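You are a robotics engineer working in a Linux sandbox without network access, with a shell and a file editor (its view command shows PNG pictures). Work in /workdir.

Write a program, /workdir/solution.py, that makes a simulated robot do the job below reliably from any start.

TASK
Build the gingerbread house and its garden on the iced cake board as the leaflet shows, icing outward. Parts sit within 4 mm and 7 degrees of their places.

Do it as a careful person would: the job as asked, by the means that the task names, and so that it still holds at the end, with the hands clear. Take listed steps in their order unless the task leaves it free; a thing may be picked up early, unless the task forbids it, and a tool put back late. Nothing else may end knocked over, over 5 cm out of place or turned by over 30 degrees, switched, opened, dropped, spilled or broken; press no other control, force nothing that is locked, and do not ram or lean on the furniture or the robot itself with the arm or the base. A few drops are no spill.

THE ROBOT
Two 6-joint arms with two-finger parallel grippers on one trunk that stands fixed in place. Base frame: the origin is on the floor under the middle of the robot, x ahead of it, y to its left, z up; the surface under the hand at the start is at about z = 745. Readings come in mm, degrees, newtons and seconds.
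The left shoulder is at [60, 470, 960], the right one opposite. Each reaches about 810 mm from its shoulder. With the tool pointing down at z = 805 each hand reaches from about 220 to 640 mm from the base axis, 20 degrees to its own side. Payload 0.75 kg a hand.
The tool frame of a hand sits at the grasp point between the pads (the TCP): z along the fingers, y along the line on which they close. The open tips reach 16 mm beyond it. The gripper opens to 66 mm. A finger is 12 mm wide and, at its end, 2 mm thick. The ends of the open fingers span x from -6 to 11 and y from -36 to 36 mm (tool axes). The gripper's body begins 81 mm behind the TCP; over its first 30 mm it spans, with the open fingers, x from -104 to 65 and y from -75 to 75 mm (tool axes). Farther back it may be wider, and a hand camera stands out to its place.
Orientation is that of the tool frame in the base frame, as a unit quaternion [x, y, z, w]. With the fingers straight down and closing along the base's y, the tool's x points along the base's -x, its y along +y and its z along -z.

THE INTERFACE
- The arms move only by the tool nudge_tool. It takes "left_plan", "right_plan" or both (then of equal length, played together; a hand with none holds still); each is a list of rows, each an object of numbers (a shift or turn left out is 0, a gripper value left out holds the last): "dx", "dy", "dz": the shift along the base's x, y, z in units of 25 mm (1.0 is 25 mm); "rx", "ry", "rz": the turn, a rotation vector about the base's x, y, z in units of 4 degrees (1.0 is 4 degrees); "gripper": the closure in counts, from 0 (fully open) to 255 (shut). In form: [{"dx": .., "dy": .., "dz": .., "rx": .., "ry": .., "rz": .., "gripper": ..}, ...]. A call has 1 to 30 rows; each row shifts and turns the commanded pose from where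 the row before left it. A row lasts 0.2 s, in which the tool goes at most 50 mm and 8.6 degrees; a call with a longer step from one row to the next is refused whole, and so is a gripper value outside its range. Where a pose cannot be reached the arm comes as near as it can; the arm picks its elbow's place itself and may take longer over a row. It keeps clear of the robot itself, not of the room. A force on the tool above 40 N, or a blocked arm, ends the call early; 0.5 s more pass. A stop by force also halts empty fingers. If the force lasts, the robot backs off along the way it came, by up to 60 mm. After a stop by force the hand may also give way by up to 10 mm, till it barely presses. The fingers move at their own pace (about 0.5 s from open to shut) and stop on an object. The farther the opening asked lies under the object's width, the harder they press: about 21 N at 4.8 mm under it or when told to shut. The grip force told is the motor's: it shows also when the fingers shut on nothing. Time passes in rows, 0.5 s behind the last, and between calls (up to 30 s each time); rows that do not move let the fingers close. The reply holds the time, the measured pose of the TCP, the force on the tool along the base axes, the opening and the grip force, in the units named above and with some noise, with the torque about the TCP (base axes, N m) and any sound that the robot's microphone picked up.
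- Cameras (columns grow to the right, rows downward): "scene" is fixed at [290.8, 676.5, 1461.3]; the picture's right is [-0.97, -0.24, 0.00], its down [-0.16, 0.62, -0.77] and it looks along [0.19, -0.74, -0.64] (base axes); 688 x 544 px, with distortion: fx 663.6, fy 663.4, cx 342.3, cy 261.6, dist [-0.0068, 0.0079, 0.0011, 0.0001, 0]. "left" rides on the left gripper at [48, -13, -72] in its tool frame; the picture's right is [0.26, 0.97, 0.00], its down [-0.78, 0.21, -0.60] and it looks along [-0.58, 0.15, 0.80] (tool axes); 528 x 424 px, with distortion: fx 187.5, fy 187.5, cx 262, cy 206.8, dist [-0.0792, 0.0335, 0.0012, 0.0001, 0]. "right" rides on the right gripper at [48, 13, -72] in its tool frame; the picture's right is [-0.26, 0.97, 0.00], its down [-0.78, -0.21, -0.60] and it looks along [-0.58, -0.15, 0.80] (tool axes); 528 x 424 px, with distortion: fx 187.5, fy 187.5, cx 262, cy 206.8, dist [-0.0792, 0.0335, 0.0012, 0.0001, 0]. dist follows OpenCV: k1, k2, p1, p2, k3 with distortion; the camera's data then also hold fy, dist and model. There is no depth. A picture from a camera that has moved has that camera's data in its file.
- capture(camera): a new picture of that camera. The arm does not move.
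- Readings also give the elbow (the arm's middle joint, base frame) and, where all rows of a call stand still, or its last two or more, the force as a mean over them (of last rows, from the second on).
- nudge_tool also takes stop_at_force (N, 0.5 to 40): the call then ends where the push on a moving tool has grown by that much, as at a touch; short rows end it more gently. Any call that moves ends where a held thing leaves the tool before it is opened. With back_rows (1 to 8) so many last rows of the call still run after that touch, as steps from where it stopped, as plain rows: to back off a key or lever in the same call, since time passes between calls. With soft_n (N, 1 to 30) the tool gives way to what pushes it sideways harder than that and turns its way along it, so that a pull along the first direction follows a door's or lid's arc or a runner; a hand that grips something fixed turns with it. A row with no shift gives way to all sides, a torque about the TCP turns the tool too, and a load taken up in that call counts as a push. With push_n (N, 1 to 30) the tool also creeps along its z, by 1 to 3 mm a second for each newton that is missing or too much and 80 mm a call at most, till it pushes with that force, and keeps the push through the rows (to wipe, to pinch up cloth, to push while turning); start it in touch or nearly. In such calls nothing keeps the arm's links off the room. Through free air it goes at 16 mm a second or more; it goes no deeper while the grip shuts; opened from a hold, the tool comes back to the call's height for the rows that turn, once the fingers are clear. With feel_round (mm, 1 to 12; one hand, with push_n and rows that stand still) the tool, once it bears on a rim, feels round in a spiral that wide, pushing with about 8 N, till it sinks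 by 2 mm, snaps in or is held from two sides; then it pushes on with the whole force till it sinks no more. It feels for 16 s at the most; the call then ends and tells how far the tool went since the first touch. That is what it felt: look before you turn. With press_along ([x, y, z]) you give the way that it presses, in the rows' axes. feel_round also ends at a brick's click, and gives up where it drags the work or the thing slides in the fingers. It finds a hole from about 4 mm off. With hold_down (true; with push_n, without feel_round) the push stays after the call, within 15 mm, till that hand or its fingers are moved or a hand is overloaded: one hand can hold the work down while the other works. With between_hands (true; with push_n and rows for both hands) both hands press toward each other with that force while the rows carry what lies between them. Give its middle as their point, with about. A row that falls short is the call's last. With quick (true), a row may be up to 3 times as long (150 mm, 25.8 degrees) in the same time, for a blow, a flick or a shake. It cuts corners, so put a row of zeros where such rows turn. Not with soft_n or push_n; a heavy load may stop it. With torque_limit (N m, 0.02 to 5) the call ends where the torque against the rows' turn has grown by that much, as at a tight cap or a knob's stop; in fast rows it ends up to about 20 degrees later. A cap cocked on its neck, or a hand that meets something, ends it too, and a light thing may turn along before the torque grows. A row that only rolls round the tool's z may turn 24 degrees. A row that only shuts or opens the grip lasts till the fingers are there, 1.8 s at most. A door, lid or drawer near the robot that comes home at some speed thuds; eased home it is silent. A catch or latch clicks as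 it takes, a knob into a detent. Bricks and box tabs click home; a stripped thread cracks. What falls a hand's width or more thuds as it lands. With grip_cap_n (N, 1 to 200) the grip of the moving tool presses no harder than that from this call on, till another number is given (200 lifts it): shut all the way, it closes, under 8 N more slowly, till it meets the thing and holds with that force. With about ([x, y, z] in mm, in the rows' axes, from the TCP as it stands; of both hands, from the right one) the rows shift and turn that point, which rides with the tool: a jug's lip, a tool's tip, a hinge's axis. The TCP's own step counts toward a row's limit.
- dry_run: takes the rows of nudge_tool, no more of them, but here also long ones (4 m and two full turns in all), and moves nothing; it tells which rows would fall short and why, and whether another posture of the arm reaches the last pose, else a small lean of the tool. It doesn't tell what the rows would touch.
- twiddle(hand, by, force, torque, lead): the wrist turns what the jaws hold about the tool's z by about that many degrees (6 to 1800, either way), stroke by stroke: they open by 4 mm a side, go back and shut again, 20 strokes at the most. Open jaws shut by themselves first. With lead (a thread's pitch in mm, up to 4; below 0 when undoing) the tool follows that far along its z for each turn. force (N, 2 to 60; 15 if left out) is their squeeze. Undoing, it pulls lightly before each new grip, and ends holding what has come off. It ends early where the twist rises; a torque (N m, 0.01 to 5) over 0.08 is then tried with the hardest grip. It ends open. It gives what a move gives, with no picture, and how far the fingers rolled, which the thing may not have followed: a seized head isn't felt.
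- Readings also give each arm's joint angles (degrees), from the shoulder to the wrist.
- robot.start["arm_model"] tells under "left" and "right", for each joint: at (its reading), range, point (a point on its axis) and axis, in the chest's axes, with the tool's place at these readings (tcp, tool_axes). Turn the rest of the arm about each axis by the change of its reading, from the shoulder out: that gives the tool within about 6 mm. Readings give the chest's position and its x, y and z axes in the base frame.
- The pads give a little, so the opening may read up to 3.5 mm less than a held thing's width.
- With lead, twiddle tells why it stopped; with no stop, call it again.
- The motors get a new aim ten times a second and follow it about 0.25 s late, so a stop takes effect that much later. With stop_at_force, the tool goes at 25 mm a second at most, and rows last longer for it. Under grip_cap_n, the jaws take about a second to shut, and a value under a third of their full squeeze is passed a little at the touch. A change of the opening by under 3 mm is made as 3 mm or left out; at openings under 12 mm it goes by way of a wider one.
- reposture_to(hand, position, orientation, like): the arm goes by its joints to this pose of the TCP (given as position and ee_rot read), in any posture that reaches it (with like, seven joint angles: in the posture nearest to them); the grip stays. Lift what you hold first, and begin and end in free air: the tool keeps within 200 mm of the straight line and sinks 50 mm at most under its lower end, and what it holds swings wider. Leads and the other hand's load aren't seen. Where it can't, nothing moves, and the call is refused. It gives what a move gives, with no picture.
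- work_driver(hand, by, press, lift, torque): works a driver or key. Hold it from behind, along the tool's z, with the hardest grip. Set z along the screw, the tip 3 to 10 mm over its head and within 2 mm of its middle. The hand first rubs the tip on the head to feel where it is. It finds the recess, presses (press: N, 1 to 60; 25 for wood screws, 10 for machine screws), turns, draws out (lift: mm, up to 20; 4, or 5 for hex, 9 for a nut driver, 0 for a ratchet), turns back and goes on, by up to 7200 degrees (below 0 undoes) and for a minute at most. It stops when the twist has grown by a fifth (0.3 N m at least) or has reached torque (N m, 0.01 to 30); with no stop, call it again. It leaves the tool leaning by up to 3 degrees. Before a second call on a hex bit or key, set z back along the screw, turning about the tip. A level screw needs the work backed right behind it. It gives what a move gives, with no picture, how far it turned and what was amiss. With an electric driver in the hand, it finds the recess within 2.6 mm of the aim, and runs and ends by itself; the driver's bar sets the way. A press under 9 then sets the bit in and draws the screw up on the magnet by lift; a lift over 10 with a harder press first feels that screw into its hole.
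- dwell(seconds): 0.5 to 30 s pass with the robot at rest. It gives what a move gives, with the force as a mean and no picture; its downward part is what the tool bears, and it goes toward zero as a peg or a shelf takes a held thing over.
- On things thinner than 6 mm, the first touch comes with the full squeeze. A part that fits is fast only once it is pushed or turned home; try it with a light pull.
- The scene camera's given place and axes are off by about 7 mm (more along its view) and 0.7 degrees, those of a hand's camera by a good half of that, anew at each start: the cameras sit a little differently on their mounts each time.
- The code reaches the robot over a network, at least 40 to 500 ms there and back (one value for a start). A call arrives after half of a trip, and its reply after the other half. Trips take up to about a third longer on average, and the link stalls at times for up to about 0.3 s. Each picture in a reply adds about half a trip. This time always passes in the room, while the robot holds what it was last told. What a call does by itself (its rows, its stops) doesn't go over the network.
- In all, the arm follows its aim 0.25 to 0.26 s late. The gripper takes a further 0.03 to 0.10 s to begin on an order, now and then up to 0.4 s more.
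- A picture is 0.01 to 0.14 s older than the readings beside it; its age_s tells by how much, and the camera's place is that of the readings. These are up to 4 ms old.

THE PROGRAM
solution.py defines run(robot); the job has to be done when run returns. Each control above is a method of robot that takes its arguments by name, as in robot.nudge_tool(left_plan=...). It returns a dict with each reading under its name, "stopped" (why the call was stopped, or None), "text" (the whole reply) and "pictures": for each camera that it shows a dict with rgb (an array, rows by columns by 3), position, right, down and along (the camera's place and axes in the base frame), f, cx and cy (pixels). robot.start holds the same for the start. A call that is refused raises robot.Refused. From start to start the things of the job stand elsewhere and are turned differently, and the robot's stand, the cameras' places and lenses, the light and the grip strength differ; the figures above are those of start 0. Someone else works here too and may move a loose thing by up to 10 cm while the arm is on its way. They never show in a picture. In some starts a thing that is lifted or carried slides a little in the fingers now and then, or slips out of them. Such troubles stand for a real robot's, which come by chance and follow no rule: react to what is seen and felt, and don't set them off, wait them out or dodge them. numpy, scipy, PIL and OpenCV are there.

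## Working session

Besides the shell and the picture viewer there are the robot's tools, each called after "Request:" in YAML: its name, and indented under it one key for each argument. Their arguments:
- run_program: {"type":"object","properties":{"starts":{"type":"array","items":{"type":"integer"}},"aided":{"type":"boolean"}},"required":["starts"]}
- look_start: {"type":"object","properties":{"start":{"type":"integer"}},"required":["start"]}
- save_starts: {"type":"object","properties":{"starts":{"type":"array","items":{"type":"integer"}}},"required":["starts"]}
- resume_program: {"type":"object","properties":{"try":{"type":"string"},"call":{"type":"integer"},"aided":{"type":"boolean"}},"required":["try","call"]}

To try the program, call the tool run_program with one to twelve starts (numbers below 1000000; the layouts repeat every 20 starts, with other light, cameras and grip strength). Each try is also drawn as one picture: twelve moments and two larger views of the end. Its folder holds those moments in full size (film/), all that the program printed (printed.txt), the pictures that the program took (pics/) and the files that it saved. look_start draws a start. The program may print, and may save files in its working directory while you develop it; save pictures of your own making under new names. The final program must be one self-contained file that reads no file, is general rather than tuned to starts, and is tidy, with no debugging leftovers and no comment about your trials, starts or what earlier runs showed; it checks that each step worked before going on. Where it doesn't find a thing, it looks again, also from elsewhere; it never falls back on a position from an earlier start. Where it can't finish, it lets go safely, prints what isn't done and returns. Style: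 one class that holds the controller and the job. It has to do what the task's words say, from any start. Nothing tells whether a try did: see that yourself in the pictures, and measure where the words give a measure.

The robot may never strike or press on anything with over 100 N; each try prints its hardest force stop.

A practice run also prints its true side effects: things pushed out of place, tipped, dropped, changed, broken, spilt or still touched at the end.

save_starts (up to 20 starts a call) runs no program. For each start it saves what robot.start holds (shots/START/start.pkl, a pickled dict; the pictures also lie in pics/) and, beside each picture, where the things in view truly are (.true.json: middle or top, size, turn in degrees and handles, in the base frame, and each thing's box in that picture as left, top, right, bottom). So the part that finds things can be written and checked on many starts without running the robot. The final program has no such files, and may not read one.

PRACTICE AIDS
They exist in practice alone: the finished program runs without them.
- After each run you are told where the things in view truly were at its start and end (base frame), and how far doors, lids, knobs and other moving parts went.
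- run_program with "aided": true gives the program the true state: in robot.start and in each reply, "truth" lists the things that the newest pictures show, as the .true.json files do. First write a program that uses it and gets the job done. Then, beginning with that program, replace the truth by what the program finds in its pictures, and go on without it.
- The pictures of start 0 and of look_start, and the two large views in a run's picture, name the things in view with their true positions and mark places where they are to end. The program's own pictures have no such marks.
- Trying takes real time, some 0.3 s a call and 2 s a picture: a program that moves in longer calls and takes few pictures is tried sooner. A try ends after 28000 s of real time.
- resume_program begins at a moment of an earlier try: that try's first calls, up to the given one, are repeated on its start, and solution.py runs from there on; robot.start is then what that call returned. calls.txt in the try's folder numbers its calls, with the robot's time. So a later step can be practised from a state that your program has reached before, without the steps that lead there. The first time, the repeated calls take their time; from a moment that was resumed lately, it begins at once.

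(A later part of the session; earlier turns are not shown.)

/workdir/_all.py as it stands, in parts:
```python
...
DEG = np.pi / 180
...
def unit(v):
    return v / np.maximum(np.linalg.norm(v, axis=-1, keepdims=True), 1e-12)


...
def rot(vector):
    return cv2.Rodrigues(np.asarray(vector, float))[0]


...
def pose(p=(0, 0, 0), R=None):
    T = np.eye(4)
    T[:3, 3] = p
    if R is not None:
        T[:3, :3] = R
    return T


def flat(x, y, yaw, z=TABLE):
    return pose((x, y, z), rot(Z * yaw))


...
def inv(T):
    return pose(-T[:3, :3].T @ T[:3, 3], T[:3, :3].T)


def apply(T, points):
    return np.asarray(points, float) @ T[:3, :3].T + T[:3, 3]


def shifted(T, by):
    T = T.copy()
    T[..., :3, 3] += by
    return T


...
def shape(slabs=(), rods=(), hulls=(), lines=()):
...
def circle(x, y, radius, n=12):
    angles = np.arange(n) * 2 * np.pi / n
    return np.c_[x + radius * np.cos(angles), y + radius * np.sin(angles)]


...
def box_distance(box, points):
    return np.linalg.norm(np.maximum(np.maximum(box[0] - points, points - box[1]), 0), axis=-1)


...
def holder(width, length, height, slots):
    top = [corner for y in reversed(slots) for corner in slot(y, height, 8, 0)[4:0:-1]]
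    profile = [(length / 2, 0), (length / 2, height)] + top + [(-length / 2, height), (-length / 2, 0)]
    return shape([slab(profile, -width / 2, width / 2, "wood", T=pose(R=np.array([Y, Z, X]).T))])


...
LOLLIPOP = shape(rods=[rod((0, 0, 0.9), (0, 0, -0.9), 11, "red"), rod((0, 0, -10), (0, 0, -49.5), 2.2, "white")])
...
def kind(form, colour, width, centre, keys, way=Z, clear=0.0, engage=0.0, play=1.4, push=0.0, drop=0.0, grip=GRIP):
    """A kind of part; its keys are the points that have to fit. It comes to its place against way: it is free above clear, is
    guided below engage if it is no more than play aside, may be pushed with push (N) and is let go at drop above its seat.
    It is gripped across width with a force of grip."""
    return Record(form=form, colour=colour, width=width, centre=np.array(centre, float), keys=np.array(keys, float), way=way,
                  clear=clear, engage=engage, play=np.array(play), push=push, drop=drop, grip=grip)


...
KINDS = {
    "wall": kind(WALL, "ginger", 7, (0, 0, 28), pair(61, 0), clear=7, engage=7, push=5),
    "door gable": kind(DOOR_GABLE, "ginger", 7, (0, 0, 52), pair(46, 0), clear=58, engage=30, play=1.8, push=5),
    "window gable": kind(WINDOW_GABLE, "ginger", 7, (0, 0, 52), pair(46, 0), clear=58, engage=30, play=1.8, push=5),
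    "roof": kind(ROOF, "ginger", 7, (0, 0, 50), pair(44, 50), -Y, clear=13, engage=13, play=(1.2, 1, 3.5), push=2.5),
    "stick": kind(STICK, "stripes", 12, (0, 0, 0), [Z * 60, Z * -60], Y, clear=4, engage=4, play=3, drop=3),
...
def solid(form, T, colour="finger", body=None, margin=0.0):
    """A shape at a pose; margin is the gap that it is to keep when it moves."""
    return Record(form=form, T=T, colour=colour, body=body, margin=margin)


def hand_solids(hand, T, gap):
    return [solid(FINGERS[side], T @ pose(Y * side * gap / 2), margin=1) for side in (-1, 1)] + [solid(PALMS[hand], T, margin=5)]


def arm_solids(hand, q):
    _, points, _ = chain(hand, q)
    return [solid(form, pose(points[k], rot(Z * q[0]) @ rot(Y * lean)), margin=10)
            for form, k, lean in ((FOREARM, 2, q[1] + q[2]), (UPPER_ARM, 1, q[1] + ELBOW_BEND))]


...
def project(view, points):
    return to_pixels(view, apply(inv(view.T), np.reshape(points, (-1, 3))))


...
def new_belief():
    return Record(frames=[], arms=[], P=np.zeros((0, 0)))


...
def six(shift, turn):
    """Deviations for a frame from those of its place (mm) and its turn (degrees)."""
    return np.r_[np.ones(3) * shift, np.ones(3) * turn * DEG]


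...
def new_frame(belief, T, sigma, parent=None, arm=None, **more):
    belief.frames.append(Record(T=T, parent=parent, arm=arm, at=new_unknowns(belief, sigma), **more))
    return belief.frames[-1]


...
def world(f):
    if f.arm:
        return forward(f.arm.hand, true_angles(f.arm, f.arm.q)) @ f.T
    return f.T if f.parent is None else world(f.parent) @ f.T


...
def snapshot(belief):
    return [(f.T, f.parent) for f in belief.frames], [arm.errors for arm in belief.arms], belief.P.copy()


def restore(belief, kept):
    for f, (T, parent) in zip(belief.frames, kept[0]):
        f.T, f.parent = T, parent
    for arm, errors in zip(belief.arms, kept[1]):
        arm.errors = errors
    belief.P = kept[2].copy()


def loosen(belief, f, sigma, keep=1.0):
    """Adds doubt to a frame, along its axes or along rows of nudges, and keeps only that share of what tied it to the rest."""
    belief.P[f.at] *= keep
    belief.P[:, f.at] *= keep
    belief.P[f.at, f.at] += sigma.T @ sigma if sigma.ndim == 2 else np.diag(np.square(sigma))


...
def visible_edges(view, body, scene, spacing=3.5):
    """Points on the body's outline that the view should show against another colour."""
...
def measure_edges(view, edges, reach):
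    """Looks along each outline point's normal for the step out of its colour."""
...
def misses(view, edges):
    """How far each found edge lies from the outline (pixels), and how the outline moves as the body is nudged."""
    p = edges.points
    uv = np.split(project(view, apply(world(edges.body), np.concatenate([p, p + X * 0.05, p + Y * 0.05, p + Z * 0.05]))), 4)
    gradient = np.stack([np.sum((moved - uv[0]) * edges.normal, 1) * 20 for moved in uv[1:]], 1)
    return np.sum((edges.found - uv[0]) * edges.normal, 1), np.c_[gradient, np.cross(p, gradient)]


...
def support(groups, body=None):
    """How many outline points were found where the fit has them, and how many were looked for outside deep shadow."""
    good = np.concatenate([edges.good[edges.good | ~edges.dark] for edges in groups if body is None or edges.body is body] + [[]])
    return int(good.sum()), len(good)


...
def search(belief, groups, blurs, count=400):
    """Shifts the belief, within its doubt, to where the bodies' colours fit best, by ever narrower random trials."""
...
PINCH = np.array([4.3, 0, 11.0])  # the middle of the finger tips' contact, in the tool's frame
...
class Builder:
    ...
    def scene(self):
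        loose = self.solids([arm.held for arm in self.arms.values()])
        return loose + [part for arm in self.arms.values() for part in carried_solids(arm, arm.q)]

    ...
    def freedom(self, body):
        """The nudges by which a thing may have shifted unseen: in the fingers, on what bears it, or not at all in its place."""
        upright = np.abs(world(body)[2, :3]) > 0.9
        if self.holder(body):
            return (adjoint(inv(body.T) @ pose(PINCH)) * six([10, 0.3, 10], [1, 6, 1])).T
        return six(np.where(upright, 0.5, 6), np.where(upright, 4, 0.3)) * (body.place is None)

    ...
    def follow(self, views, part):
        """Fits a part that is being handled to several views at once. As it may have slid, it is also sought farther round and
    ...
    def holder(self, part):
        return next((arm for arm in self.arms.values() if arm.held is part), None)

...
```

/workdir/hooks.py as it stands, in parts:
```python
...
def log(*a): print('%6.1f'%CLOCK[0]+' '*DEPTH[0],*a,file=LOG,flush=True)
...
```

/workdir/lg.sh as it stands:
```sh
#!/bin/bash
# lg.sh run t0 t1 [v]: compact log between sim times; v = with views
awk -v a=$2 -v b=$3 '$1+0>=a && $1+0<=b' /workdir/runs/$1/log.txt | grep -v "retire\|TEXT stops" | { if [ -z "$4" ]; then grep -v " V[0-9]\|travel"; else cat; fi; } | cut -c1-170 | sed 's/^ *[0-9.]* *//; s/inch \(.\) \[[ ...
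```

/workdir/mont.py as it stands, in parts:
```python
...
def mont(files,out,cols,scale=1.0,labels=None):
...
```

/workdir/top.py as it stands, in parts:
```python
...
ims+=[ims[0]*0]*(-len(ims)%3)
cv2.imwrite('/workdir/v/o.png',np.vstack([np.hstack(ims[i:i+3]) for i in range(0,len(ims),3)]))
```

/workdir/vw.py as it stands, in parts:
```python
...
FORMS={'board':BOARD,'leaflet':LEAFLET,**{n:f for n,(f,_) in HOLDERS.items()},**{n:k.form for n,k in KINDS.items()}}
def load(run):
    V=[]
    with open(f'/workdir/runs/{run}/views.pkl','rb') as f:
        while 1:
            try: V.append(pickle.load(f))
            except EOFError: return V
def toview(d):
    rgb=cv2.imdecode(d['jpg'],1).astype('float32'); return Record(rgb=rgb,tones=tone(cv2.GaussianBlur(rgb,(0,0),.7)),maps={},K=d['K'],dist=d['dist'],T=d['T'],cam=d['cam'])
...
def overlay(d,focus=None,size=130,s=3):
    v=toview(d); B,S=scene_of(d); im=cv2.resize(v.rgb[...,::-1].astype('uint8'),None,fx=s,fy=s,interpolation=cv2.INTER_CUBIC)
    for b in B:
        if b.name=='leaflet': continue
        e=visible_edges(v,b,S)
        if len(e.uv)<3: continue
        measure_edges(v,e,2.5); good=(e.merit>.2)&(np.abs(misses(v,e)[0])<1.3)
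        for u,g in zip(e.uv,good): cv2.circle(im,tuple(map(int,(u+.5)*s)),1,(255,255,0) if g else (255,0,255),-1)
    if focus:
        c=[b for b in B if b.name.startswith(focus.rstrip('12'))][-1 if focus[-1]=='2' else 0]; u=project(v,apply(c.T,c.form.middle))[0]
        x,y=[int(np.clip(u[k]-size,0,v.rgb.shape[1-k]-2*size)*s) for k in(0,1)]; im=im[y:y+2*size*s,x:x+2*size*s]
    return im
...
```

```bash
cd /workdir && cat > cases.py <<'E'
"extracts all follow() calls of runs into /workdir/cs/RUN.pkl"
from vw import *
import re
os.makedirs('cs',exist_ok=True)
def true_centre(d,name,T,board):
    t=d['truth'] or []; c=apply(T,FORMS[name].middle)
    key={'door gable':'gable','window gable':'gable'}.get(name,name.split()[-1] if 'gumdrop' in name else name.split()[0][:4])
    P=[(np.linalg.norm(apply(board,x['centre'])-c),k) for k,x in enumerate(t) if key in x['name'] and 'rack' not in x['name']]
    if not P or min(P)[0]>45: return None
    x=t[min(P)[1]]; return apply(board,x['centre']),x['tilt'],x['name']
for run in sys.argv[1:]:
    V=load(run); C=[]; vs=[]; name=None; off=None
    for l in open(f'runs/{run}/log.txt'):
        m=re.match(r'\s*([\d.]+)\s+V(\d+) (\w)',l)
        if m:
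            vs.append(int(m[2])); d=V[vs[-1]]; B=[x for x in d['truth'] or [] if x['name']=='iced cake board']; Tb=[T for n,T in d['bodies'] if n=='board']
            if B and Tb and 'board' in l: off=Tb[0]@inv(flat(*B[0]['centre'][:2],B[0]['yaw']*DEG,758.7))
            continue
        m=re.search(r'#\d+ (pick|put|hand_over|set_down) (.*) (left|right)',l)
        if m: name=m[2]; step=m[1]
        if 'FOLLOW' in l:
            vs=vs[-3:]
            if len(vs)==3 and len({V[i]['cam'] for i in vs})<3: vs=vs[1:]
            d=V[vs[-1]]
            cand=[(box_distance(FORMS[name].box,apply(inv(T)@a[0],PINCH))+max(a[1]-KINDS[name].width-3,0)*3,k,h) for k,(n,T) in enumerate(d['bodies']) if n==name for h,a in d['arms'].items()]
            gapd,k,h=min(cand); held=h if d['arms'][h][1]<KINDS[name].width+3 and gapd<12 else None
            if not held: k=min((np.linalg.norm(T[:2,3]-a[0][:2,3])+(a[1]>KINDS[name].width+11)*100+1000*(np.linalg.norm(T[:2,3]-[T for n,T in d['bodies'] if n=='board'][0][:2,3])>130),k) for k,(n,T) in enumerate(d['bodies']) if n==name for a in d['arms'].values())[1]
            tr=None
            for i in vs[::-1]: tr=tr or (true_centre(V[i],name,d['bodies'][k][1],off) if off is not None else None)
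            C.append(dict(t=float(l.split()[0]),vs=vs,name=name,k=k,held=held,step=step,log=l.split('FOLLOW')[1].strip(),truth=tr,board='board' in last))
        last=l if not m else ''; vs=[]
    pickle.dump(C,open(f'cs/{run}.pkl','wb')); print(run,len(C),sum(c['truth'] is not None for c in C),sum(c['held'] is None for c in C))
E
sed -i "s/            continue\$/            last=l; continue/" cases.py; python cases.py $(ls runs | grep 018_)
cat > fo.py <<'E'
"replays follow() cases: fo.py TAG filter-expression [runs]"
from vw import *
import time
def setup(c,V):
    d=V[c['vs'][-1]]; b=Builder.__new__(Builder); b.belief=new_belief(); b.arms={}; b.bodies=[]; b.rng=np.random.default_rng(0)
    for h,(T,gap,q) in d['arms'].items(): b.arms[h]=Record(hand=h,tool=new_frame(b.belief,T,six(.25,.08)),held=None,gap=gap,solids=hand_solids(h,T,gap)+arm_solids(h,q))
    for k,(n,T) in enumerate(d['bodies']):
        par=b.arms[c['held']].tool if k==c['k'] and c['held'] else None
        b.bodies.append(new_frame(b.belief,inv(par.T)@T if par else T,six(1.1,1.6) if k==c['k'] else six(0,0),par,name=n,form=FORMS[n],known=True,kind=KINDS.get(n),place=None,colour=KINDS[n].colour if n in KINDS else 'icing' if n=='board' else 'white' if n=='leaflet' else 'wood'))
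    part=b.bodies[c['k']]
    if c['held']: b.arms[c['held']].held=part
    views=[]
    for i in c['vs']:
        v=toview(V[i]); tool=b.arms[v.cam].tool if v.cam!='scene' else None
        own=v.cam==c['held']
        v.frame=new_frame(b.belief,inv(V[i]['arms'][v.cam][0])@v.T if own else v.T,six(.15,.08) if own else six(.4,.1) if c['step']=='put' else six(.8,.2),tool if own else None); views.append(v)
    b.scene=lambda: [solid(x.form,world(x),x.colour,x) for x in b.bodies]+[s for a in b.arms.values() for s in a.solids]
    return b,part,views
def err(c,part):
    if c['truth'] is None: return None
    T=world(part); return T[:3,:3].T@(apply(T,part.form.middle)-c['truth'][0])
def cases(expr,runs=None):
    for run in runs or sorted(f[:-4] for f in os.listdir('/workdir/cs')):
        V=None
        for n,c in enumerate(pickle.load(open(f'/workdir/cs/{run}.pkl','rb'))):
            g,s=map(int,c['log'].split()[0].split('/')); c.update(run=run,n=n,ratio=g/max(s,1),jump='->' in c['log'],lost='!!' in c['log'],moved=float(c['log'].split('moved')[1].split()[0]),start=int(run[9:]))
            if eval(expr,dict(c)):
                V=V or load(run); yield c,V
if __name__=='__main__':
    R={}
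    for c,V in cases(sys.argv[2],sys.argv[3:]):
        b,part,views=setup(c,V); T=world(part); e0=err(c,part); t=time.process_time(); r=b.follow(views,part); M=inv(T)@world(part)
        R[c['run'],c['n']]=dict(c,found=r,e0=e0,e=err(c,part),M=M,cpu=time.process_time()-t,trials=[t[:3] for t in b.trials],shift=np.abs(apply(M,part.kind.keys)-part.kind.keys).max())
    pickle.dump(R,open(f'/tmp/fo_{sys.argv[1]}.pkl','wb')); print(len(R),'cases, cpu %.0f'%sum(r['cpu'] for r in R.values()))
E
cp -r src old/src_018b; (OMP_NUM_THREADS=1 python fo.py a0 "name=='lollipop'" & OMP_NUM_THREADS=1 python fo.py b0 "name!='lollipop' and (ratio<.62 or moved>4)" ; wait)
```

```text
018_start20 100 96 16
018_start21 135 129 19
018_start22 231 231 16
018_start24 150 146 22
018_start25 195 190 34
018_start26 109 104 19
018_start28 122 109 16
018_start30 134 129 19
018_start31 117 112 16
018_start34 110 107 17
018_start36 119 112 16
018_start39 129 113 22
187 cases, cpu 53
336 cases, cpu 58
```

```bash
cd /workdir && cat > fall.sh <<'E'
#!/bin/bash
# fall.sh TAG expr : all cases on two cores
(OMP_NUM_THREADS=1 python fo.py $1_x "start in (20,21,22,24,26) and ($2)" & OMP_NUM_THREADS=1 python fo.py $1_y "start not in (20,21,22,24,26) and ($2)"; wait)
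python - <<P
import pickle
R={**pickle.load(open('/tmp/fo_$1_x.pkl','rb')),**pickle.load(open('/tmp/fo_$1_y.pkl','rb'))}; pickle.dump(R,open('/tmp/fo_$1.pkl','wb'))
P
E
chmod +x fall.sh; cat > fa.py <<'E'
"fa.py A [B] [v]: summary of follow replays"
import pickle,sys,numpy as np
np.set_printoptions(precision=1,suppress=True)
tags=[a for a in sys.argv[1:] if a!='v']; S=[pickle.load(open(f'/tmp/fo_{t}.pkl','rb')) for t in tags]; K=[k for k in S[-1] if k in S[0]]
n=np.linalg.norm
def grp(r): return 'gum' if 'gum' in r['name'] else 'gable' if 'gable' in r['name'] else r['name']
def line(r): return '%s e%.1f mv%.1f %s'%('F' if r['found'] else '!' if r['found'] is False else '?',n(r['e']) if r['e'] is not None else -1,r['shift'],'%d/%d'%tuple(r['trials'][0][1:3])+'>%d:%d/%d'%((k:=int(np.argmax([t[0] for t in r['trials']]))),*r['trials'][k][1:3]))
for g in sorted({grp(S[0][k]) for k in K}):
    s='%-11s'%g
    for R in S:
        A=[R[k] for k in K if grp(R[k])==g and R[k]['e'] is not None and R[k]['step']=='put']; e=np.array([n(r['e']) for r in A]); e0=np.array([n(r['e0']) for r in A]); f=np.array([r['found'] is not False for r in A])
        if len(A): s+=' | n%d med %.2f p90 %.1f found&>5: %d spoilt %d lost&<4: %d lost %d cpu %.2f'%(len(A),np.median(e),np.percentile(e,90),(f&(e>5)).sum(),((e>e0+2.5)&(e>4)).sum(),(~f&(e<4)).sum(),(~f).sum(),np.mean([r['cpu'] for r in A]))
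    print(s)
if 'v' in sys.argv:
    for k in K:
        a,b=S[0][k],S[-1][k]
        if a['found']!=b['found'] or n(a['M'][:3,3]-b['M'][:3,3])>3 or abs(a['shift']-b['shift'])>4: print(k[0][9:],a['vs'][0],a['name'][:8],a['step'][:4],a['held'] and 'H','e0 %.1f'%(n(a['e0']) if a['e0'] is not None else -1),line(a),' => ',line(b))
E
./fall.sh base True; python fa.py base
```

```text
725 cases, cpu 199
926 cases, cpu 199
gable       | n125 med 0.82 p90 1.5 found&>5: 2 spoilt 2 lost&<4: 0 lost 0 cpu 0.30
green tree  | n106 med 1.05 p90 1.8 found&>5: 2 spoilt 2 lost&<4: 0 lost 0 cpu 0.27
gum         | n111 med 1.21 p90 2.4 found&>5: 3 spoilt 3 lost&<4: 0 lost 0 cpu 0.09
lollipop    | n241 med 2.98 p90 27.5 found&>5: 80 spoilt 12 lost&<4: 0 lost 27 cpu 0.25
roof        | n104 med 1.40 p90 3.7 found&>5: 5 spoilt 4 lost&<4: 0 lost 0 cpu 0.27
stick       | n60 med 1.93 p90 6.4 found&>5: 15 spoilt 1 lost&<4: 0 lost 0 cpu 0.28
wall        | n100 med 1.17 p90 1.9 found&>5: 0 spoilt 0 lost&<4: 0 lost 0 cpu 0.19
white tree  | n254 med 1.26 p90 13.1 found&>5: 25 spoilt 11 lost&<4: 3 lost 31 cpu 0.34
```

```bash
cd /workdir && cat > fl.py <<'E'
"fl.py TAG expr: list cases"
import pickle,sys,numpy as np
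n=np.linalg.norm; R=pickle.load(open(f'/tmp/fo_{sys.argv[1]}.pkl','rb')); last=None
for k in sorted(R):
    r=R[k]; E=n(r['e']) if r['e'] is not None else -1; E0=n(r['e0']) if r['e0'] is not None else -1
    if eval(sys.argv[2],dict(r,E=E,E0=E0)):
        j=int(np.argmax([t[0] for t in r['trials']]))
        print(('\n%s:'%k[0][9:] if last!=k[0] else ''),'%d%s%s %.0f>%.0f %d/%d%s;'%(r['vs'][0],'' if r['name']in sys.argv[2] else r['name'][:3],'' if r['held'] else 'f',E0,E,*r['trials'][0][1:3],('>%d/%d'%r['trials'][j][1:3] if j else '')+('' if r['found'] else '!')),end=''); last=k[0]
print()
E
python fl.py base "name=='lollipop' and step=='put' and start!=25 and (E>4 or not found)"; python fl.py base "name not in ('lollipop','stick') and step=='put' and start!=22 and (E>4.5 or not found)"
```

```text
21: 260 2>9 14/35>19/26; 262 2>4 30/53>26/38; 268 2>7 24/42>24/28; 271 2>10 29/43>25/29; 277 3>8 28/45>25/33; 283 5>8 16/43>24/31; 286 8>21 14/27>16/23; 289 8>8 19/42!; 292 8>7 15/23; 295 8>8 18/28; 298 10>10 15/24; 301f 26>26 2/32!; 304f 26>26 8/57!; 307f 26>26 9/54!;
24: 271 1>6 18/33>25/31; 276 9>9 38/77!; 279 6>7 46/79; 282 6>4 41/77>46/75; 285 8>8 44/75; 288 9>9 41/72; 291 11>11 39/57; 294 11>11 47/64; 297 10>10 38/59; 300 12>13 37/53; 303 11>10 33/55>42/57; 306 11>11 44/58; 309 11>11 37/58; 312 13>13 42/54; 315 14>14 36/63; 318 14>14 42/62; 321 14>14 35/49; 324 14>14 39/52; 327 16>16 31/47; 330 18>17 34/44; 333f 23>23 10/55>16/54!; 336f 23>23 8/59>17/59!; 339f 23>23 10/34!;
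39: 292f 4>4 73/92; 301 2>4 45/70>61/73;

20: 79win 2>5 89/120>102/129;
25: 190gre 7>6 106/138; 212whi 1>7 57/134>76/118; 217whi 2>9 76/151>77/131; 220whi 8>8 67/97; 223whi 8>8 68/95; 226whi 8>7 76/102; 229whi 8>8 74/102; 242whi 1>8 111/217>119/221;
26: 121roo 1>10 77/134>81/126; 126roo 8>15 75/162>112/157; 129roo 13>15 62/159>109/146; 135roof 3>8 99/151>95/126; 309yel 1>8 20/29>17/17;
28: 202gre 5>8 60/89>59/79; 224whi 5>6 89/131>97/132;
30: 154roo 5>5 115/125; 246whi 3>5 101/134>106/133; 341redf 3>5 12/27>15/25;
31: 319yel 1>7 25/33>30/32;
34: 205whi 2>2 55/122!;
36: 222whi 2>7 89/159>104/148;
39: 315red 1>13 26/32>40/46;
```

```bash
cd /workdir && cat > fv.py <<'E'
"fv.py [new] start:V ... : pictures of cases, before (or after) follow"
from fo import *
ims=[]; new='new' in sys.argv; size=int(next((a[1:] for a in sys.argv if a[0]=='s'),80)); cols=int(next((a[1:] for a in sys.argv[1:] if a[0]=='c'),6))
for a in [a for a in sys.argv[1:] if ':' in a]:
    s,i=map(int,a.split(':'))
    for c,V in cases(f'vs[0]=={i}',[f'018_start{s}']):
        b,part,views=setup(c,V)
        if new: r=b.follow(views,part); print(a,r,[t[1:3] for t in b.trials],err(c,part))
        for v in views[:2 if len(views)>2 else 1]+(views[-1:] if 'all' in sys.argv else []):
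            v.T=world(v.frame); S=4; im=cv2.resize(v.rgb[...,::-1].astype('uint8'),None,fx=S,fy=S,interpolation=cv2.INTER_CUBIC); e=visible_edges(v,part,b.scene())
            if len(e.uv)>2:
                measure_edges(v,e,2.5); good=(e.merit>.2)&(np.abs(misses(v,e)[0])<1.3)
                for u,g,dk in zip(e.uv,good,e.dark): cv2.circle(im,tuple(map(int,(u+.5)*S)),2,(255,255,0) if g else (255,0,0) if dk else (255,0,255),-1)
            u=project(v,apply(world(part),part.form.middle))[0]; x,y=[int(np.clip(u[k]-size,0,v.rgb.shape[1-k]-2*size)*S) for k in(0,1)]; im=im[y:y+2*size*S,x:x+2*size*S]
            im=cv2.resize(im,(1500//cols,)*2,interpolation=cv2.INTER_AREA); cv2.putText(im,a+v.cam[0],(5,20),0,.6,(0,255,255),2); ims.append(im)
mont(ims,'/workdir/v/o.png',cols)
E
python fv.py c5 s75 24:271 24:276 24:279 24:291 21:260 21:271 21:283 39:315 26:309 31:319
```

```text
(no output)
```

View /workdir/v/o.png

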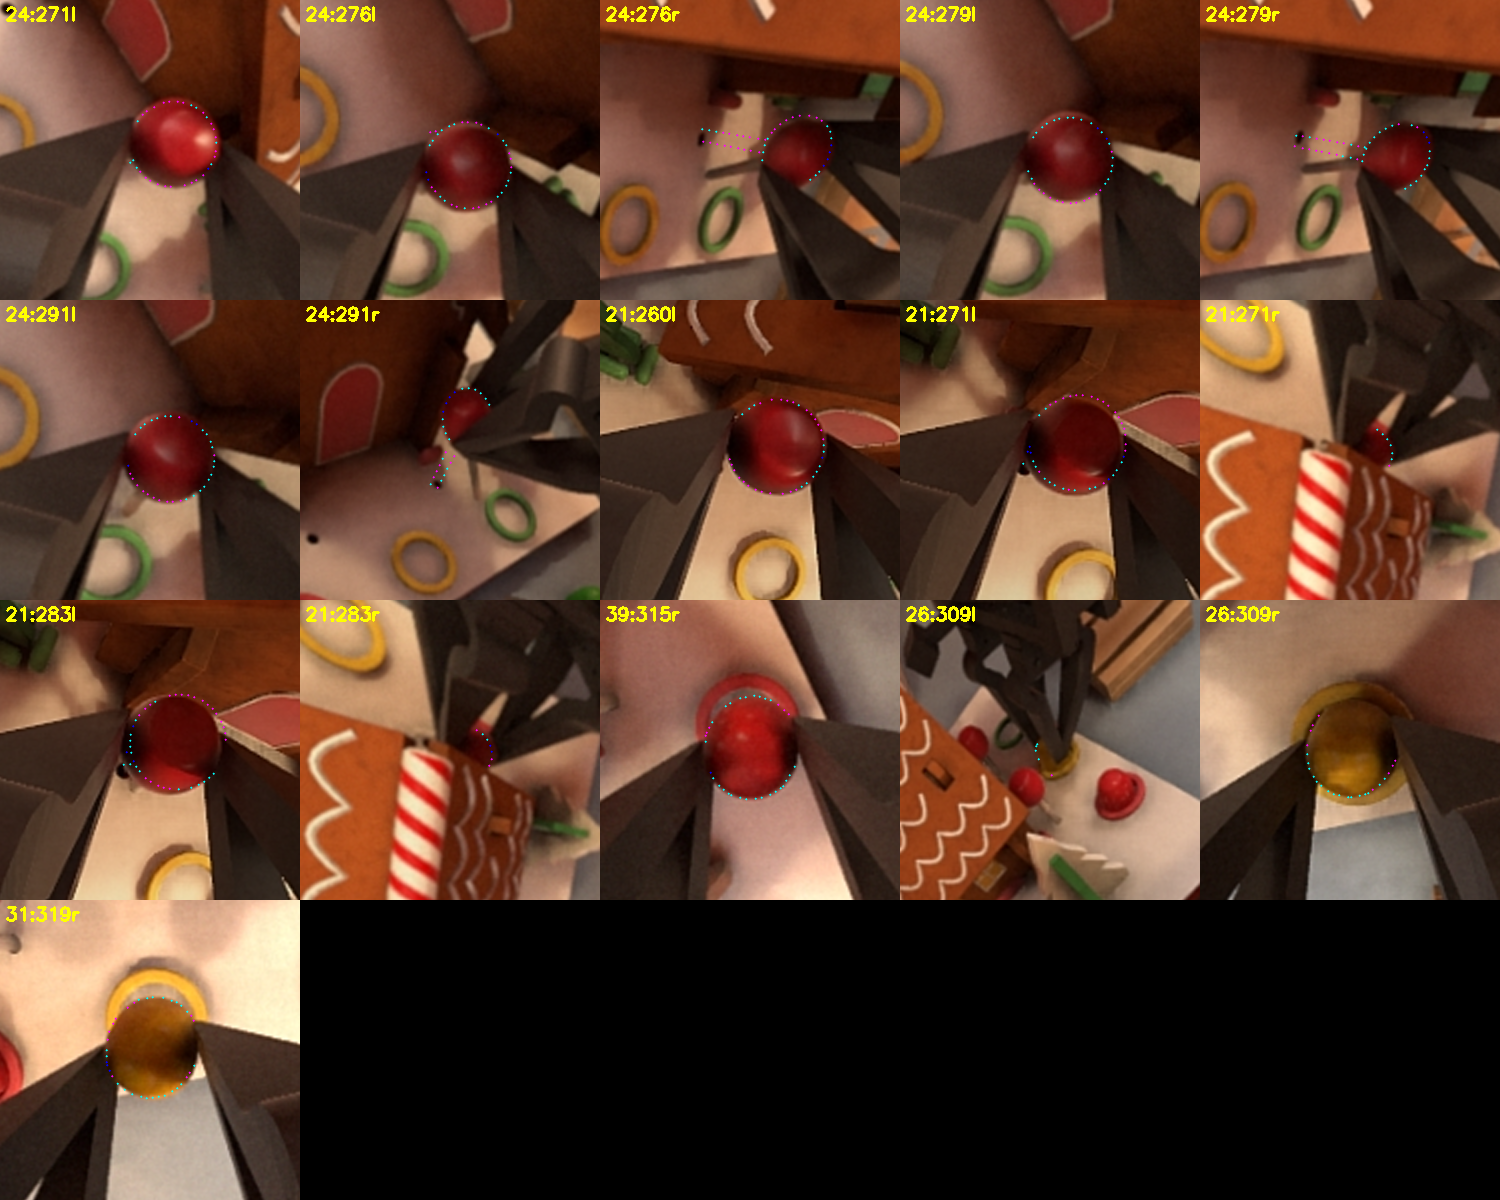

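```bash
cd /workdir && python - <<'E'
import pickle,numpy as np
n=np.linalg.norm; R=pickle.load(open('/tmp/fo_base.pkl','rb')); last=None
from scipy.spatial.transform import Rotation as Ro
for k in sorted(R):
    r=R[k]; j=int(np.argmax([t[0] for t in r['trials']])); g,s=r['trials'][j][1:3]
    if j and r['held'] and r['shift']>4 and g>.74*s and not (r['start']==25 and r['name']=='lollipop') and not (r['start']==22 and r['vs'][0]>240):
        print(('\n%s:'%k[0][9:] if last!=k[0] else ''),'%d %s %s %.0fmm %.0f° e%.0f>%.0f;'%(r['vs'][0],r['name'][:4],r['step'][:2],n(r['M'][:3,3]),n(Ro.from_matrix(r['M'][:3,:3]).as_rotvec())*57.3,n(r['e0']) if r['e0'] is not None else -1,n(r['e']) if r['e'] is not None else -1),end=''); last=k[0]
E
```

```text
20: 69 wind pi 5mm 1° e2>5; 71 wind ha 5mm 1° e5>1; 79 wind pu 4mm 1° e2>5; 148 stic pu 6mm 3° e6>1;
21: 62 door pi 6mm 1° e3>7; 268 loll pu 8mm 1° e2>7; 271 loll pu 11mm 0° e2>10; 277 loll pu 10mm 2° e3>8; 283 loll pu 6mm 1° e5>8;
22: 27 wall pi 19mm 16° e15>2; 43 wall ha 8mm 2° e7>2; 93 wind ha 6mm 1° e1>5; 145 roof pu 5mm 1° e5>10;
24: 43 gree se 12mm 3° e-1>-1; 140 roof ha 8mm 1° e2>6; 271 loll pu 6mm 1° e1>6; 348 loll se 3mm 4° e1>3;
25: 62 wall pu 3mm 2° e3>0; 74 door pi 13mm 0° e13>2; 110 roof pu 5mm 0° e4>2;
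26: 55 door pi 5mm 0° e2>4; 65 door pu 5mm 1° e3>4; 129 roof pu 6mm 4° e13>15; 309 yell pu 8mm 0° e1>8;
28: 119 roof pu 7mm 2° e5>3; 204 gree pu 5mm 1° e5>1;
30: 69 wall pi 4mm 1° e4>7; 147 red  se 6mm 1° e0>6;
31: 102 wind pu 7mm 5° e2>1; 319 yell pu 7mm 3° e1>7;
34: 36 gree se 6mm 4° e-1>-1; 53 wall pi 5mm 0° e1>5; 55 wall pu 4mm 1° e5>1; 101 roof pi 4mm 2° e3>7; 115 roof pi 4mm 2° e1>4; 117 roof ha 4mm 1° e6>3; 317 stic pu 5mm 1° e5>1;
36: 16 red  pi 5mm 1° e3>3; 95 wind pi 7mm 1° e2>8; 97 wind pu 5mm 0° e5>2; 112 roof pi 6mm 2° e1>4; 140 stic pi 5mm 1° e2>4; 216 whit ha 6mm 1° e2>8;
39: 18 loll pi 8mm 1° e2>6; 24 loll pi 5mm 3° e5>1; 299 loll pi 4mm 7° e3>3; 301 loll pu 2mm 3° e2>4; 315 red  pu 13mm 7° e1>13;
```

```bash
cd /workdir && cat > fo2.py <<'E'
"records all hypotheses of follow cases"
from fo import *
R={}
for c,V in cases(sys.argv[2]):
    b,part,views=setup(c,V); T0=world(part); kept=snapshot(b.belief); arm=b.holder(part); out=[]; e0=err(c,part)
    wide,down=b.freedom(part) if arm else six(4,4),world(arm.tool)[2,:3]*[-1,0,-1] if arm else 0
    seeds=[(0,0,0),(0,0,1),(0,0,.3)]+[(s,0,.3) for s in (5,10,16,23) if arm and s<part.form.radius]
    turns=[(s,t,.5) for t in (15,-15,30,-30,45,-45) for s in ((0,14) if part.form.slabs else (0,)) if arm and 'gum' not in c['name']]
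    for k,(slide,turn,share) in enumerate(seeds+turns):
        best=max([o['g']/max(o['s'],1) for o in out] or [0])
        if k and out[0]['g']>.85*out[0]['s'] or turn and best>.75 and part.form is not LOLLIPOP: break
        restore(b.belief,kept); t=time.process_time()
        if arm: part.T=pose(PINCH)@pose(R=rot(Y*turn*DEG))@pose(-PINCH)@shifted(part.T,unit(down)*slide)
        loosen(b.belief,part,wide*share)
        G=(fit if slide and not turn else careful_fit)(b.belief,views,[part],b.scene); g,s=support(G); M=inv(T0)@world(part)
        stem=[(int(e.good[e.colours=='white'].sum()),int((e.colours=='white').sum())) for e in G]
        out.append(dict(seed=(slide,turn,share),g=g,s=s,n=sum(len(e.good) for e in G),per=[(e.view.cam[0],*support([e])) for e in G],stem=np.sum(stem+[(0,0)],0),e=err(c,part),M=M,H=part.T,shift=np.abs(apply(M,part.kind.keys)-part.kind.keys).max(),cpu=time.process_time()-t))
    R[c['run'],c['n']]=dict(c,e0=e0,out=out)
pickle.dump(R,open(f'/tmp/f2_{sys.argv[1]}.pkl','wb'))
E
time (OMP_NUM_THREADS=1 python fo2.py x "start in (20,21,22,24,26) and not (start==22 and vs[0]>300)" & OMP_NUM_THREADS=1 python fo2.py y "start not in (20,21,22,24,26)"; wait)
```

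```text
real	5m58.772s
user	10m4.523s
sys	0m1.846s
```

```bash
cd /workdir && cat > fr.py <<'E'
import pickle,sys,numpy as np
n=np.linalg.norm
R={**pickle.load(open('/tmp/f2_x.pkl','rb')),**pickle.load(open('/tmp/f2_y.pkl','rb'))}
def gs(r,o,stem=1.3):
    g,s=o['g'],o['s']
    if r['name']=='lollipop' and stem and o['stem'][1]>=8: g=min(g,s*o['stem'][0]/o['stem'][1]*stem)
    return g,s
def old(r):
    O=[o for o in r['out'] if not o['seed'][1] and o['seed']!=(0,0,.3)]
    return max(O,key=lambda o:2*o['g']-o['s']-bool(o['seed'][2])*(5+.03*o['s']))
def rule(dg=8,dr=.15,rmin=.62,lam=.5,fr=.1,stem=1.3):
    def f(r):
        O=r['out']; g0,s0=gs(r,O[0],stem); best,bs=O[0],-1e9
        for o in O[1:]:
            g,s=gs(r,o,stem)
            if g>=g0+dg+fr*s0 and g>=s*max(rmin,g0/max(s0,1)+dr) and g-lam*(s-g)>bs: best,bs=o,g-lam*(s-g)
        return best
    return f
def grade(f,sel=lambda r:True):
    A=[(n(f(r)['e']),n(r['out'][0]['e']),min(n(o['e']) for o in r['out']),f(r) is not r['out'][0]) for r in R.values() if r['e0'] is not None and sel(r)]; e,e0,eb,j=np.array(A).T
    return 'jumps %3d spoilt %2d mended %2d missed %2d  >5: %3d mean %.2f'%(j.sum(),(e>e0+2).sum(),(e<e0-2.5).sum(),((e>6)&(eb<3)).sum(),(e>5).sum(),np.minimum(e,10).mean())
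if __name__=='__main__':
  for title,sel in (('cookies',lambda r:r['name'] not in('lollipop','stick') and 'gum' not in r['name']),('sweets',lambda r:r['name']=='lollipop' or 'gum' in r['name'])):
    print(title); print('never',grade(lambda r:r['out'][0],sel)); print('old  ',grade(old,sel))
    for dg,fr,dr,rmin in ((4,.03,.05,.6),(5,.05,.08,.6),(5,.05,.08,.7),(6,.08,.12,.6),(6,.08,.12,.7),(8,.1,.15,.6),(8,.1,.15,.7),(10,.15,.2,.6),(10,.15,.2,.7)):
        print(dg,fr,dr,rmin,grade(rule(dg,dr,rmin,.5,fr),sel))
E
python fr.py
```

```text
cookies
never jumps   0 spoilt  0 mended  0 missed 28  >5:  46 mean 1.83
old   jumps 185 spoilt 54 mended 22 missed 34  >5:  60 mean 1.91
4 0.03 0.05 0.6 jumps 129 spoilt 26 mended 29 missed 14  >5:  38 mean 1.71
5 0.05 0.08 0.6 jumps  93 spoilt 22 mended 28 missed 14  >5:  36 mean 1.69
5 0.05 0.08 0.7 jumps  82 spoilt 20 mended 22 missed 18  >5:  40 mean 1.75
6 0.08 0.12 0.6 jumps  70 spoilt 17 mended 26 missed 12  >5:  32 mean 1.67
6 0.08 0.12 0.7 jumps  62 spoilt 15 mended 20 missed 16  >5:  36 mean 1.72
8 0.1 0.15 0.6 jumps  57 spoilt 14 mended 26 missed 10  >5:  30 mean 1.66
8 0.1 0.15 0.7 jumps  51 spoilt 13 mended 20 missed 15  >5:  35 mean 1.72
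10 0.15 0.2 0.6 jumps  42 spoilt 10 mended 22 missed 12  >5:  32 mean 1.68
10 0.15 0.2 0.7 jumps  36 spoilt  9 mended 17 missed 16  >5:  36 mean 1.73
sweets
never jumps   0 spoilt  0 mended  0 missed 17  >5: 109 mean 3.24
old   jumps  94 spoilt 27 mended 12 missed 27  >5: 121 mean 3.45
4 0.03 0.05 0.6 jumps  76 spoilt 28 mended 12 missed 13  >5: 107 mean 3.25
5 0.05 0.08 0.6 jumps  58 spoilt 22 mended 11 missed 10  >5: 105 mean 3.20
5 0.05 0.08 0.7 jumps  43 spoilt 13 mended  8 missed 12  >5: 107 mean 3.22
6 0.08 0.12 0.6 jumps  40 spoilt 14 mended 11 missed  8  >5: 101 mean 3.14
6 0.08 0.12 0.7 jumps  28 spoilt  7 mended  8 missed 10  >5: 103 mean 3.16
8 0.1 0.15 0.6 jumps  31 spoilt  9 mended 11 missed  8  >5: 101 mean 3.12
8 0.1 0.15 0.7 jumps  21 spoilt  4 mended  8 missed 10  >5: 103 mean 3.15
10 0.15 0.2 0.6 jumps  22 spoilt  6 mended 10 missed  9  >5: 102 mean 3.13
10 0.15 0.2 0.7 jumps  15 spoilt  3 mended  8 missed 10  >5: 103 mean 3.14
```

```bash
cd /workdir && cat > fr2.py <<'E'
from fr import *
f=rule(8,.15,.6,.5,.1)
def s(o): return '%d/%d e%.0f'%(o['g'],o['s'],n(o['e']))+(' st%d/%d'%tuple(o['stem']) if r['name']=='lollipop' else '')
for k in sorted(R):
    r=R[k]
    if r['e0'] is None or not eval(sys.argv[1],dict(r)): continue
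    O=r['out']; o=f(r); b=min(O,key=lambda o:n(o['e'])); e,e0=n(o['e']),n(O[0]['e'])
    tag='SPOILT' if e>e0+2 else 'MISSED' if e>6 and n(b['e'])<3 else 'BAD' if e>6 else 'mend' if e<e0-2.5 else ''
    if tag in sys.argv[2:]: print(tag,k[0][9:],r['vs'][0],r['name'][:6],r['step'][:2],len(r['vs']),'H' if r['held'] else 'f','pre %.0f'%n(r['e0']),s(O[0]),'| took',o['seed'][:2],s(o),*(['| best',b['seed'][:2],s(b)] if tag=='MISSED' else []))
E
python fr2.py "name not in('lollipop','stick')" SPOILT MISSED BAD
```

```text
SPOILT 22 93 window ha 3 H pre 1 124/248 e2 | took (5, 0) 181/240 e5
SPOILT 22 96 window pu 2 H pre 9 74/102 e9 | took (5, 0) 96/103 e12
MISSED 22 232 white  pi 2 H pre 17 41/101 e16 | took (0, -45) 93/124 e6 | best (0, -30) 87/127 e2
MISSED 22 236 white  pu 3 H pre 18 51/156 e19 | took (0, 0) 51/156 e19 | best (14, -45) 76/158 e2
MISSED 22 239 white  pu 3 H pre 17 56/164 e19 | took (0, 0) 56/164 e19 | best (14, -45) 101/196 e2
BAD 22 242 white  pu 3 H pre 18 43/149 e18 | took (0, 0) 43/149 e18
BAD 22 293 white  pu 3 H pre 24 36/96 e27 | took (0, 0) 36/96 e27
BAD 22 296 white  pu 3 H pre 24 35/99 e26 | took (0, 0) 35/99 e26
BAD 22 299 white  pu 3 H pre 23 44/105 e26 | took (0, 0) 44/105 e26
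SPOILT 25 112 roof pu 3 H pre 2 175/271 e0 | took (5, 0) 231/274 e3
MISSED 25 162 green  ha 3 H pre 8 110/146 e8 | took (0, 0) 110/146 e8 | best (0, 0) 113/157 e1
SPOILT 25 212 white  pu 2 H pre 1 57/134 e2 | took (0, -15) 88/127 e8
BAD 25 220 white  pu 3 H pre 8 67/97 e8 | took (0, 0) 67/97 e8
BAD 25 223 white  pu 3 H pre 8 68/95 e8 | took (0, 0) 68/95 e8
BAD 25 226 white  pu 3 H pre 8 76/102 e7 | took (0, 0) 76/102 e7
BAD 25 229 white  pu 3 H pre 8 74/102 e8 | took (0, 0) 74/102 e8
SPOILT 26 55 door g pi 2 H pre 2 124/194 e1 | took (10, 0) 155/191 e4
MISSED 26 123 roof pu 3 H pre 9 96/281 e8 | took (0, 0) 96/281 e8 | best (0, 15) 143/297 e2
SPOILT 26 126 roof pu 3 H pre 8 75/162 e6 | took (0, 0) 113/157 e14
SPOILT 26 129 roof pu 3 H pre 13 62/159 e12 | took (0, -15) 112/151 e17
SPOILT 28 117 roof pi 2 H pre 1 105/160 e1 | took (5, 0) 133/163 e5
SPOILT 31 115 roof pi 2 H pre 3 102/159 e2 | took (5, 0) 152/178 e5
MISSED 31 214 white  pu 2 H pre 8 65/112 e8 | took (0, 0) 65/112 e8 | best (0, 0) 74/119 e2
SPOILT 34 53 wall pi 2 H pre 1 71/145 e1 | took (5, 0) 124/141 e5
SPOILT 34 101 roof pi 2 H pre 3 49/124 e3 | took (0, 0) 87/117 e7
SPOILT 34 115 roof pi 2 H pre 1 108/177 e1 | took (5, 0) 162/178 e5
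SPOILT 36 95 window pi 2 H pre 2 64/139 e2 | took (10, 0) 110/139 e8
SPOILT 36 112 roof pi 2 H pre 1 74/116 e1 | took (0, 0) 116/125 e4
```

```bash
cd /workdir && python fv.py c5 s150 25:212 25:220 26:121 26:123 26:126 22:232 22:236 31:214 22:96
```

```text
(no output)
```

View /workdir/v/o.png

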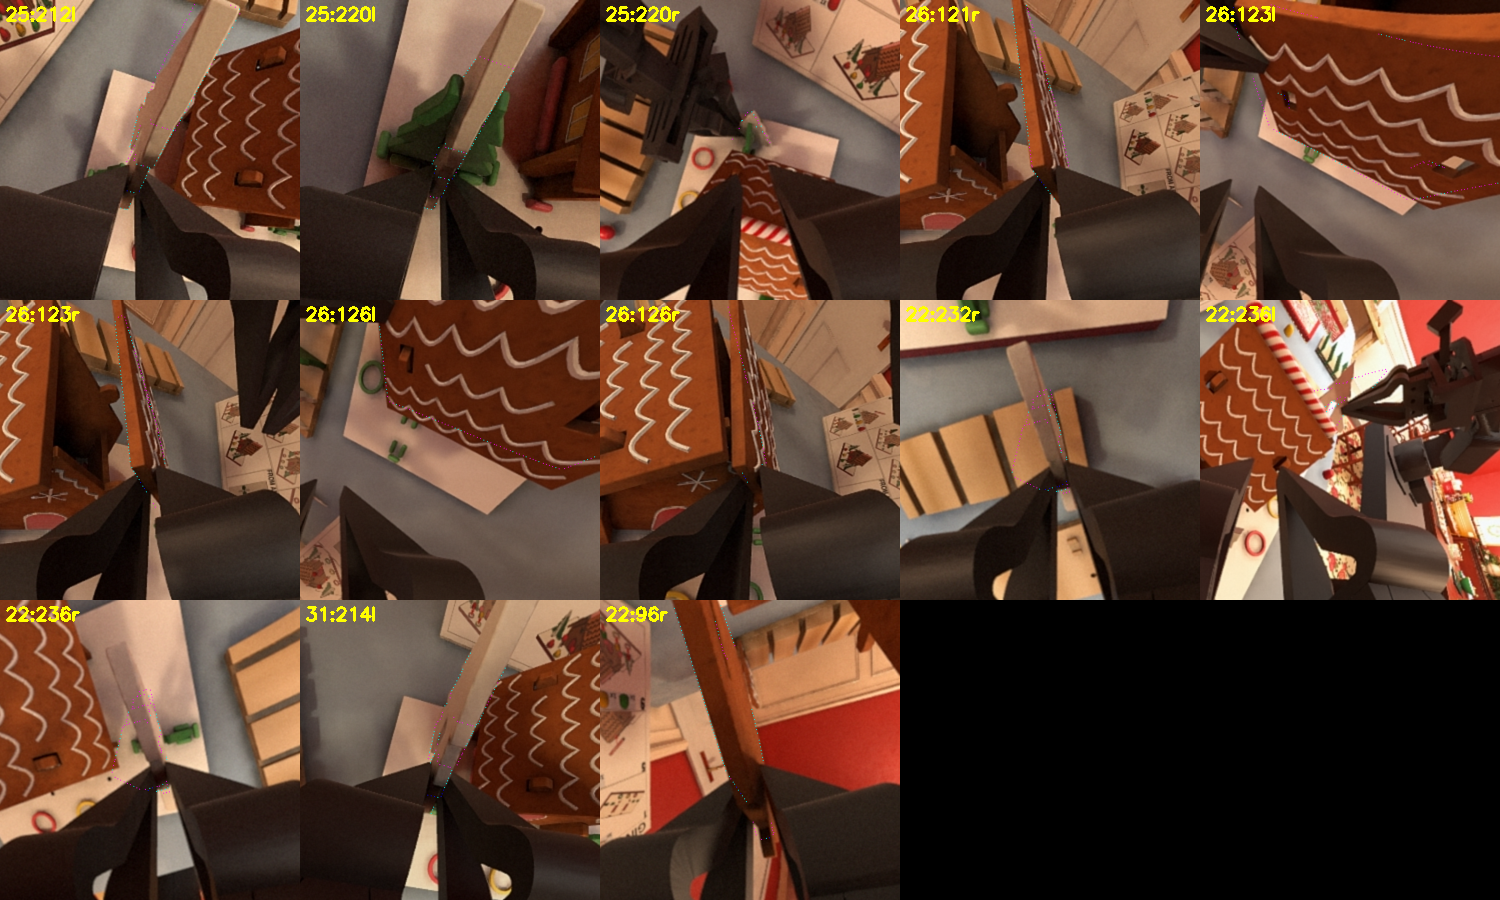

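```bash
cd /workdir && python - <<'E'
from fr import *
from scipy.spatial.transform import Rotation as Ro
np.set_printoptions(precision=1,suppress=True)
for k in sorted(R):
    r=R[k]
    if (r['start'],r['vs'][0]) in ((26,123),(22,236),(34,53),(25,220)):
        print(k,r['log'],r['e0'])
        for o in sorted(r['out'],key=lambda o:-o['g'])[:4]+r['out'][:2]: print('  ',o['seed'],' '.join('%s%d/%d'%p for p in o['per']),o['e'],Ro.from_matrix(o['M'][:3,:3]).as_rotvec()*57.3)
E
./lg.sh 018_start26 640 716 | cut -c1-150 | tail -16; python fv.py c3 s210 new 26:123 34:53
```

```text
('018_start22', 75) 43/161 ->1 47/105 !! moved 0.0 0.0deg [ 6.8  1.1 16.6]
   (14, -45, 0.5) l30/34 r30/105 s16/19 [ 1.6 -1.5 -0.7] [  2.8 -34.2   0.9]
   (0, 45, 0.5) l15/45 r51/164 s7/15 [-4.3 -1.9 35.1] [ 3.8 43.8 -2.1]
   (0, -30, 0.5) l20/52 r42/135 s7/17 [ 3.7  0.7 10.4] [  0.9 -31.6   0.2]
   (14, -30, 0.5) l22/40 r26/102 s16/18 [ 2.9 -1.1  0.3] [  2.5 -29.4   1.1]
   (0, 0, 0) l14/46 r33/96 s4/14 [ 7.4  0.7 17. ] [0.3 0.8 0.2]
   (0, 0, 1) l16/42 r27/88 s4/16 [17.1  1.9 16.9] [-0.5 -7.4 -0.7]
('018_start25', 75) 71/99 moved 0.3 0.3deg [-4.   0.2 -6.5]
   (0, 0, 0) l57/79 r10/18 [-3.8 -0.2 -6.7] [-0.4  0.2 -0.4]
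   (0, 0, 0.3) l48/77 r18/23 [-3.3 -0.3 -8.4] [-0.3  1.1 -0.2]
   (0, 0, 1) l46/78 r17/22 [-3.4 -0.2 -9.1] [-0.1  2.1 -0.1]
   (5, 0, 0.3) l45/68 r15/19 [ -3.7  -0.3 -11.1] [-0.   0.7  0.4]
   (0, 0, 0) l57/79 r10/18 [-3.8 -0.2 -6.7] [-0.4  0.2 -0.4]
   (0, 0, 1) l46/78 r17/22 [-3.4 -0.2 -9.1] [-0.1  2.1 -0.1]
('018_start26', 39) 130/290 ->1 152/279 moved 7.5 2.9deg [-3.9  2.3 -7.3]
   (0, 0, 1) l76/158 r66/104 s24/26 [ 1.   2.8 -2.9] [ 2.3 -0.5 -0.3]
   (0, 0, 0.3) l84/153 r47/99 s20/27 [2.  1.8 0.3] [ 1.1 -5.3 -0.5]
   (0, 15, 0.5) l79/162 r43/106 s21/29 [1.1 1.6 0.2] [ 1.  -8.  -0.8]
   (5, 0, 0.3) l62/170 r59/96 s18/25 [ -0.1   3.9 -11.4] [ 0.4 -0.9  0.2]
   (0, 0, 0) l45/162 r32/92 s19/27 [-1.6  3.4 -6.7] [ 0.3  1.4 -0.4]
   (0, 0, 1) l76/158 r66/104 s24/26 [ 1.   2.8 -2.9] [ 2.3 -0.5 -0.3]
('018_start34', 13) 81/146 ->2 117/138 moved 4.1 0.8deg [-1.   0.3 -0.4]
   (5, 0, 0.3) l101/117 s23/24 [-0.9  0.7 -5.3] [ 0.1 -0.2 -0.2]
   (10, 0, 0.3) l91/119 s24/24 [-0.9  0.7 -9.3] [ 0.6 -0.6 -0.2]
   (16, 0, 0.3) l81/124 s8/24 [ -0.2   0.6 -17.5] [ 1.3 -0.2 -0.5]
   (0, 0, 0) l52/124 s19/21 [ 0.8 -0.8  0.7] [1.4 2.4 0.8]
   (0, 0, 0) l52/124 s19/21 [ 0.8 -0.8  0.7] [1.4 2.4 0.8]
   (0, 0, 1) l41/122 s20/24 [ 3.9 -2.3  2.6] [1.1 4.6 2.8]
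gl 8.2 n2 [1.1 0.3 1.4] 0.0deg; gl 44.8 n5 [-0.4 -1. -0.1] 0.4deg; 
gap l 0 -> 5.9 grip 16.1
gl 44.0 n5 [-1.3 0.7 -1.9] 0.1deg; 
FOLLOW 98/176 ->3 132/177 moved 3.9 1.1deg
#465 hand_over roof right
FOLLOW 125/166 moved 1.8 0.2deg
FOLLOW 182/229 moved 0.4 0.5deg
gr 7.4 n2 [-0.3 0.9 0.9] 0.3deg; gr 34.1 n4 [-0.8 1.4 0.7] 0.2deg; gr 1.7 n1 [0.4 -0.4 -0.8] 0.7deg; 
gap r 0 -> 5.3 grip 15.8
gap l 16.0 -> 15.2 grip 0.0
gl 45.4 n6 [0.7 0.2 -0.1] 0.3deg; 
FOLLOW 168/211 moved 0.6 0.8deg
#495 put roof right
FOLLOW 80/135 ->1 85/127 moved 8.4 7.0deg
#500 watch left
26:123 True [(96, 281), (166, 288), (139, 291), (114, 283), (67, 225), (60, 224)] [ 0.98  2.8  -2.91]
34:53 True [(71, 145), (61, 146), (124, 141), (115, 143), (89, 148), (41, 134)] [-0.86  0.65 -5.32]
```

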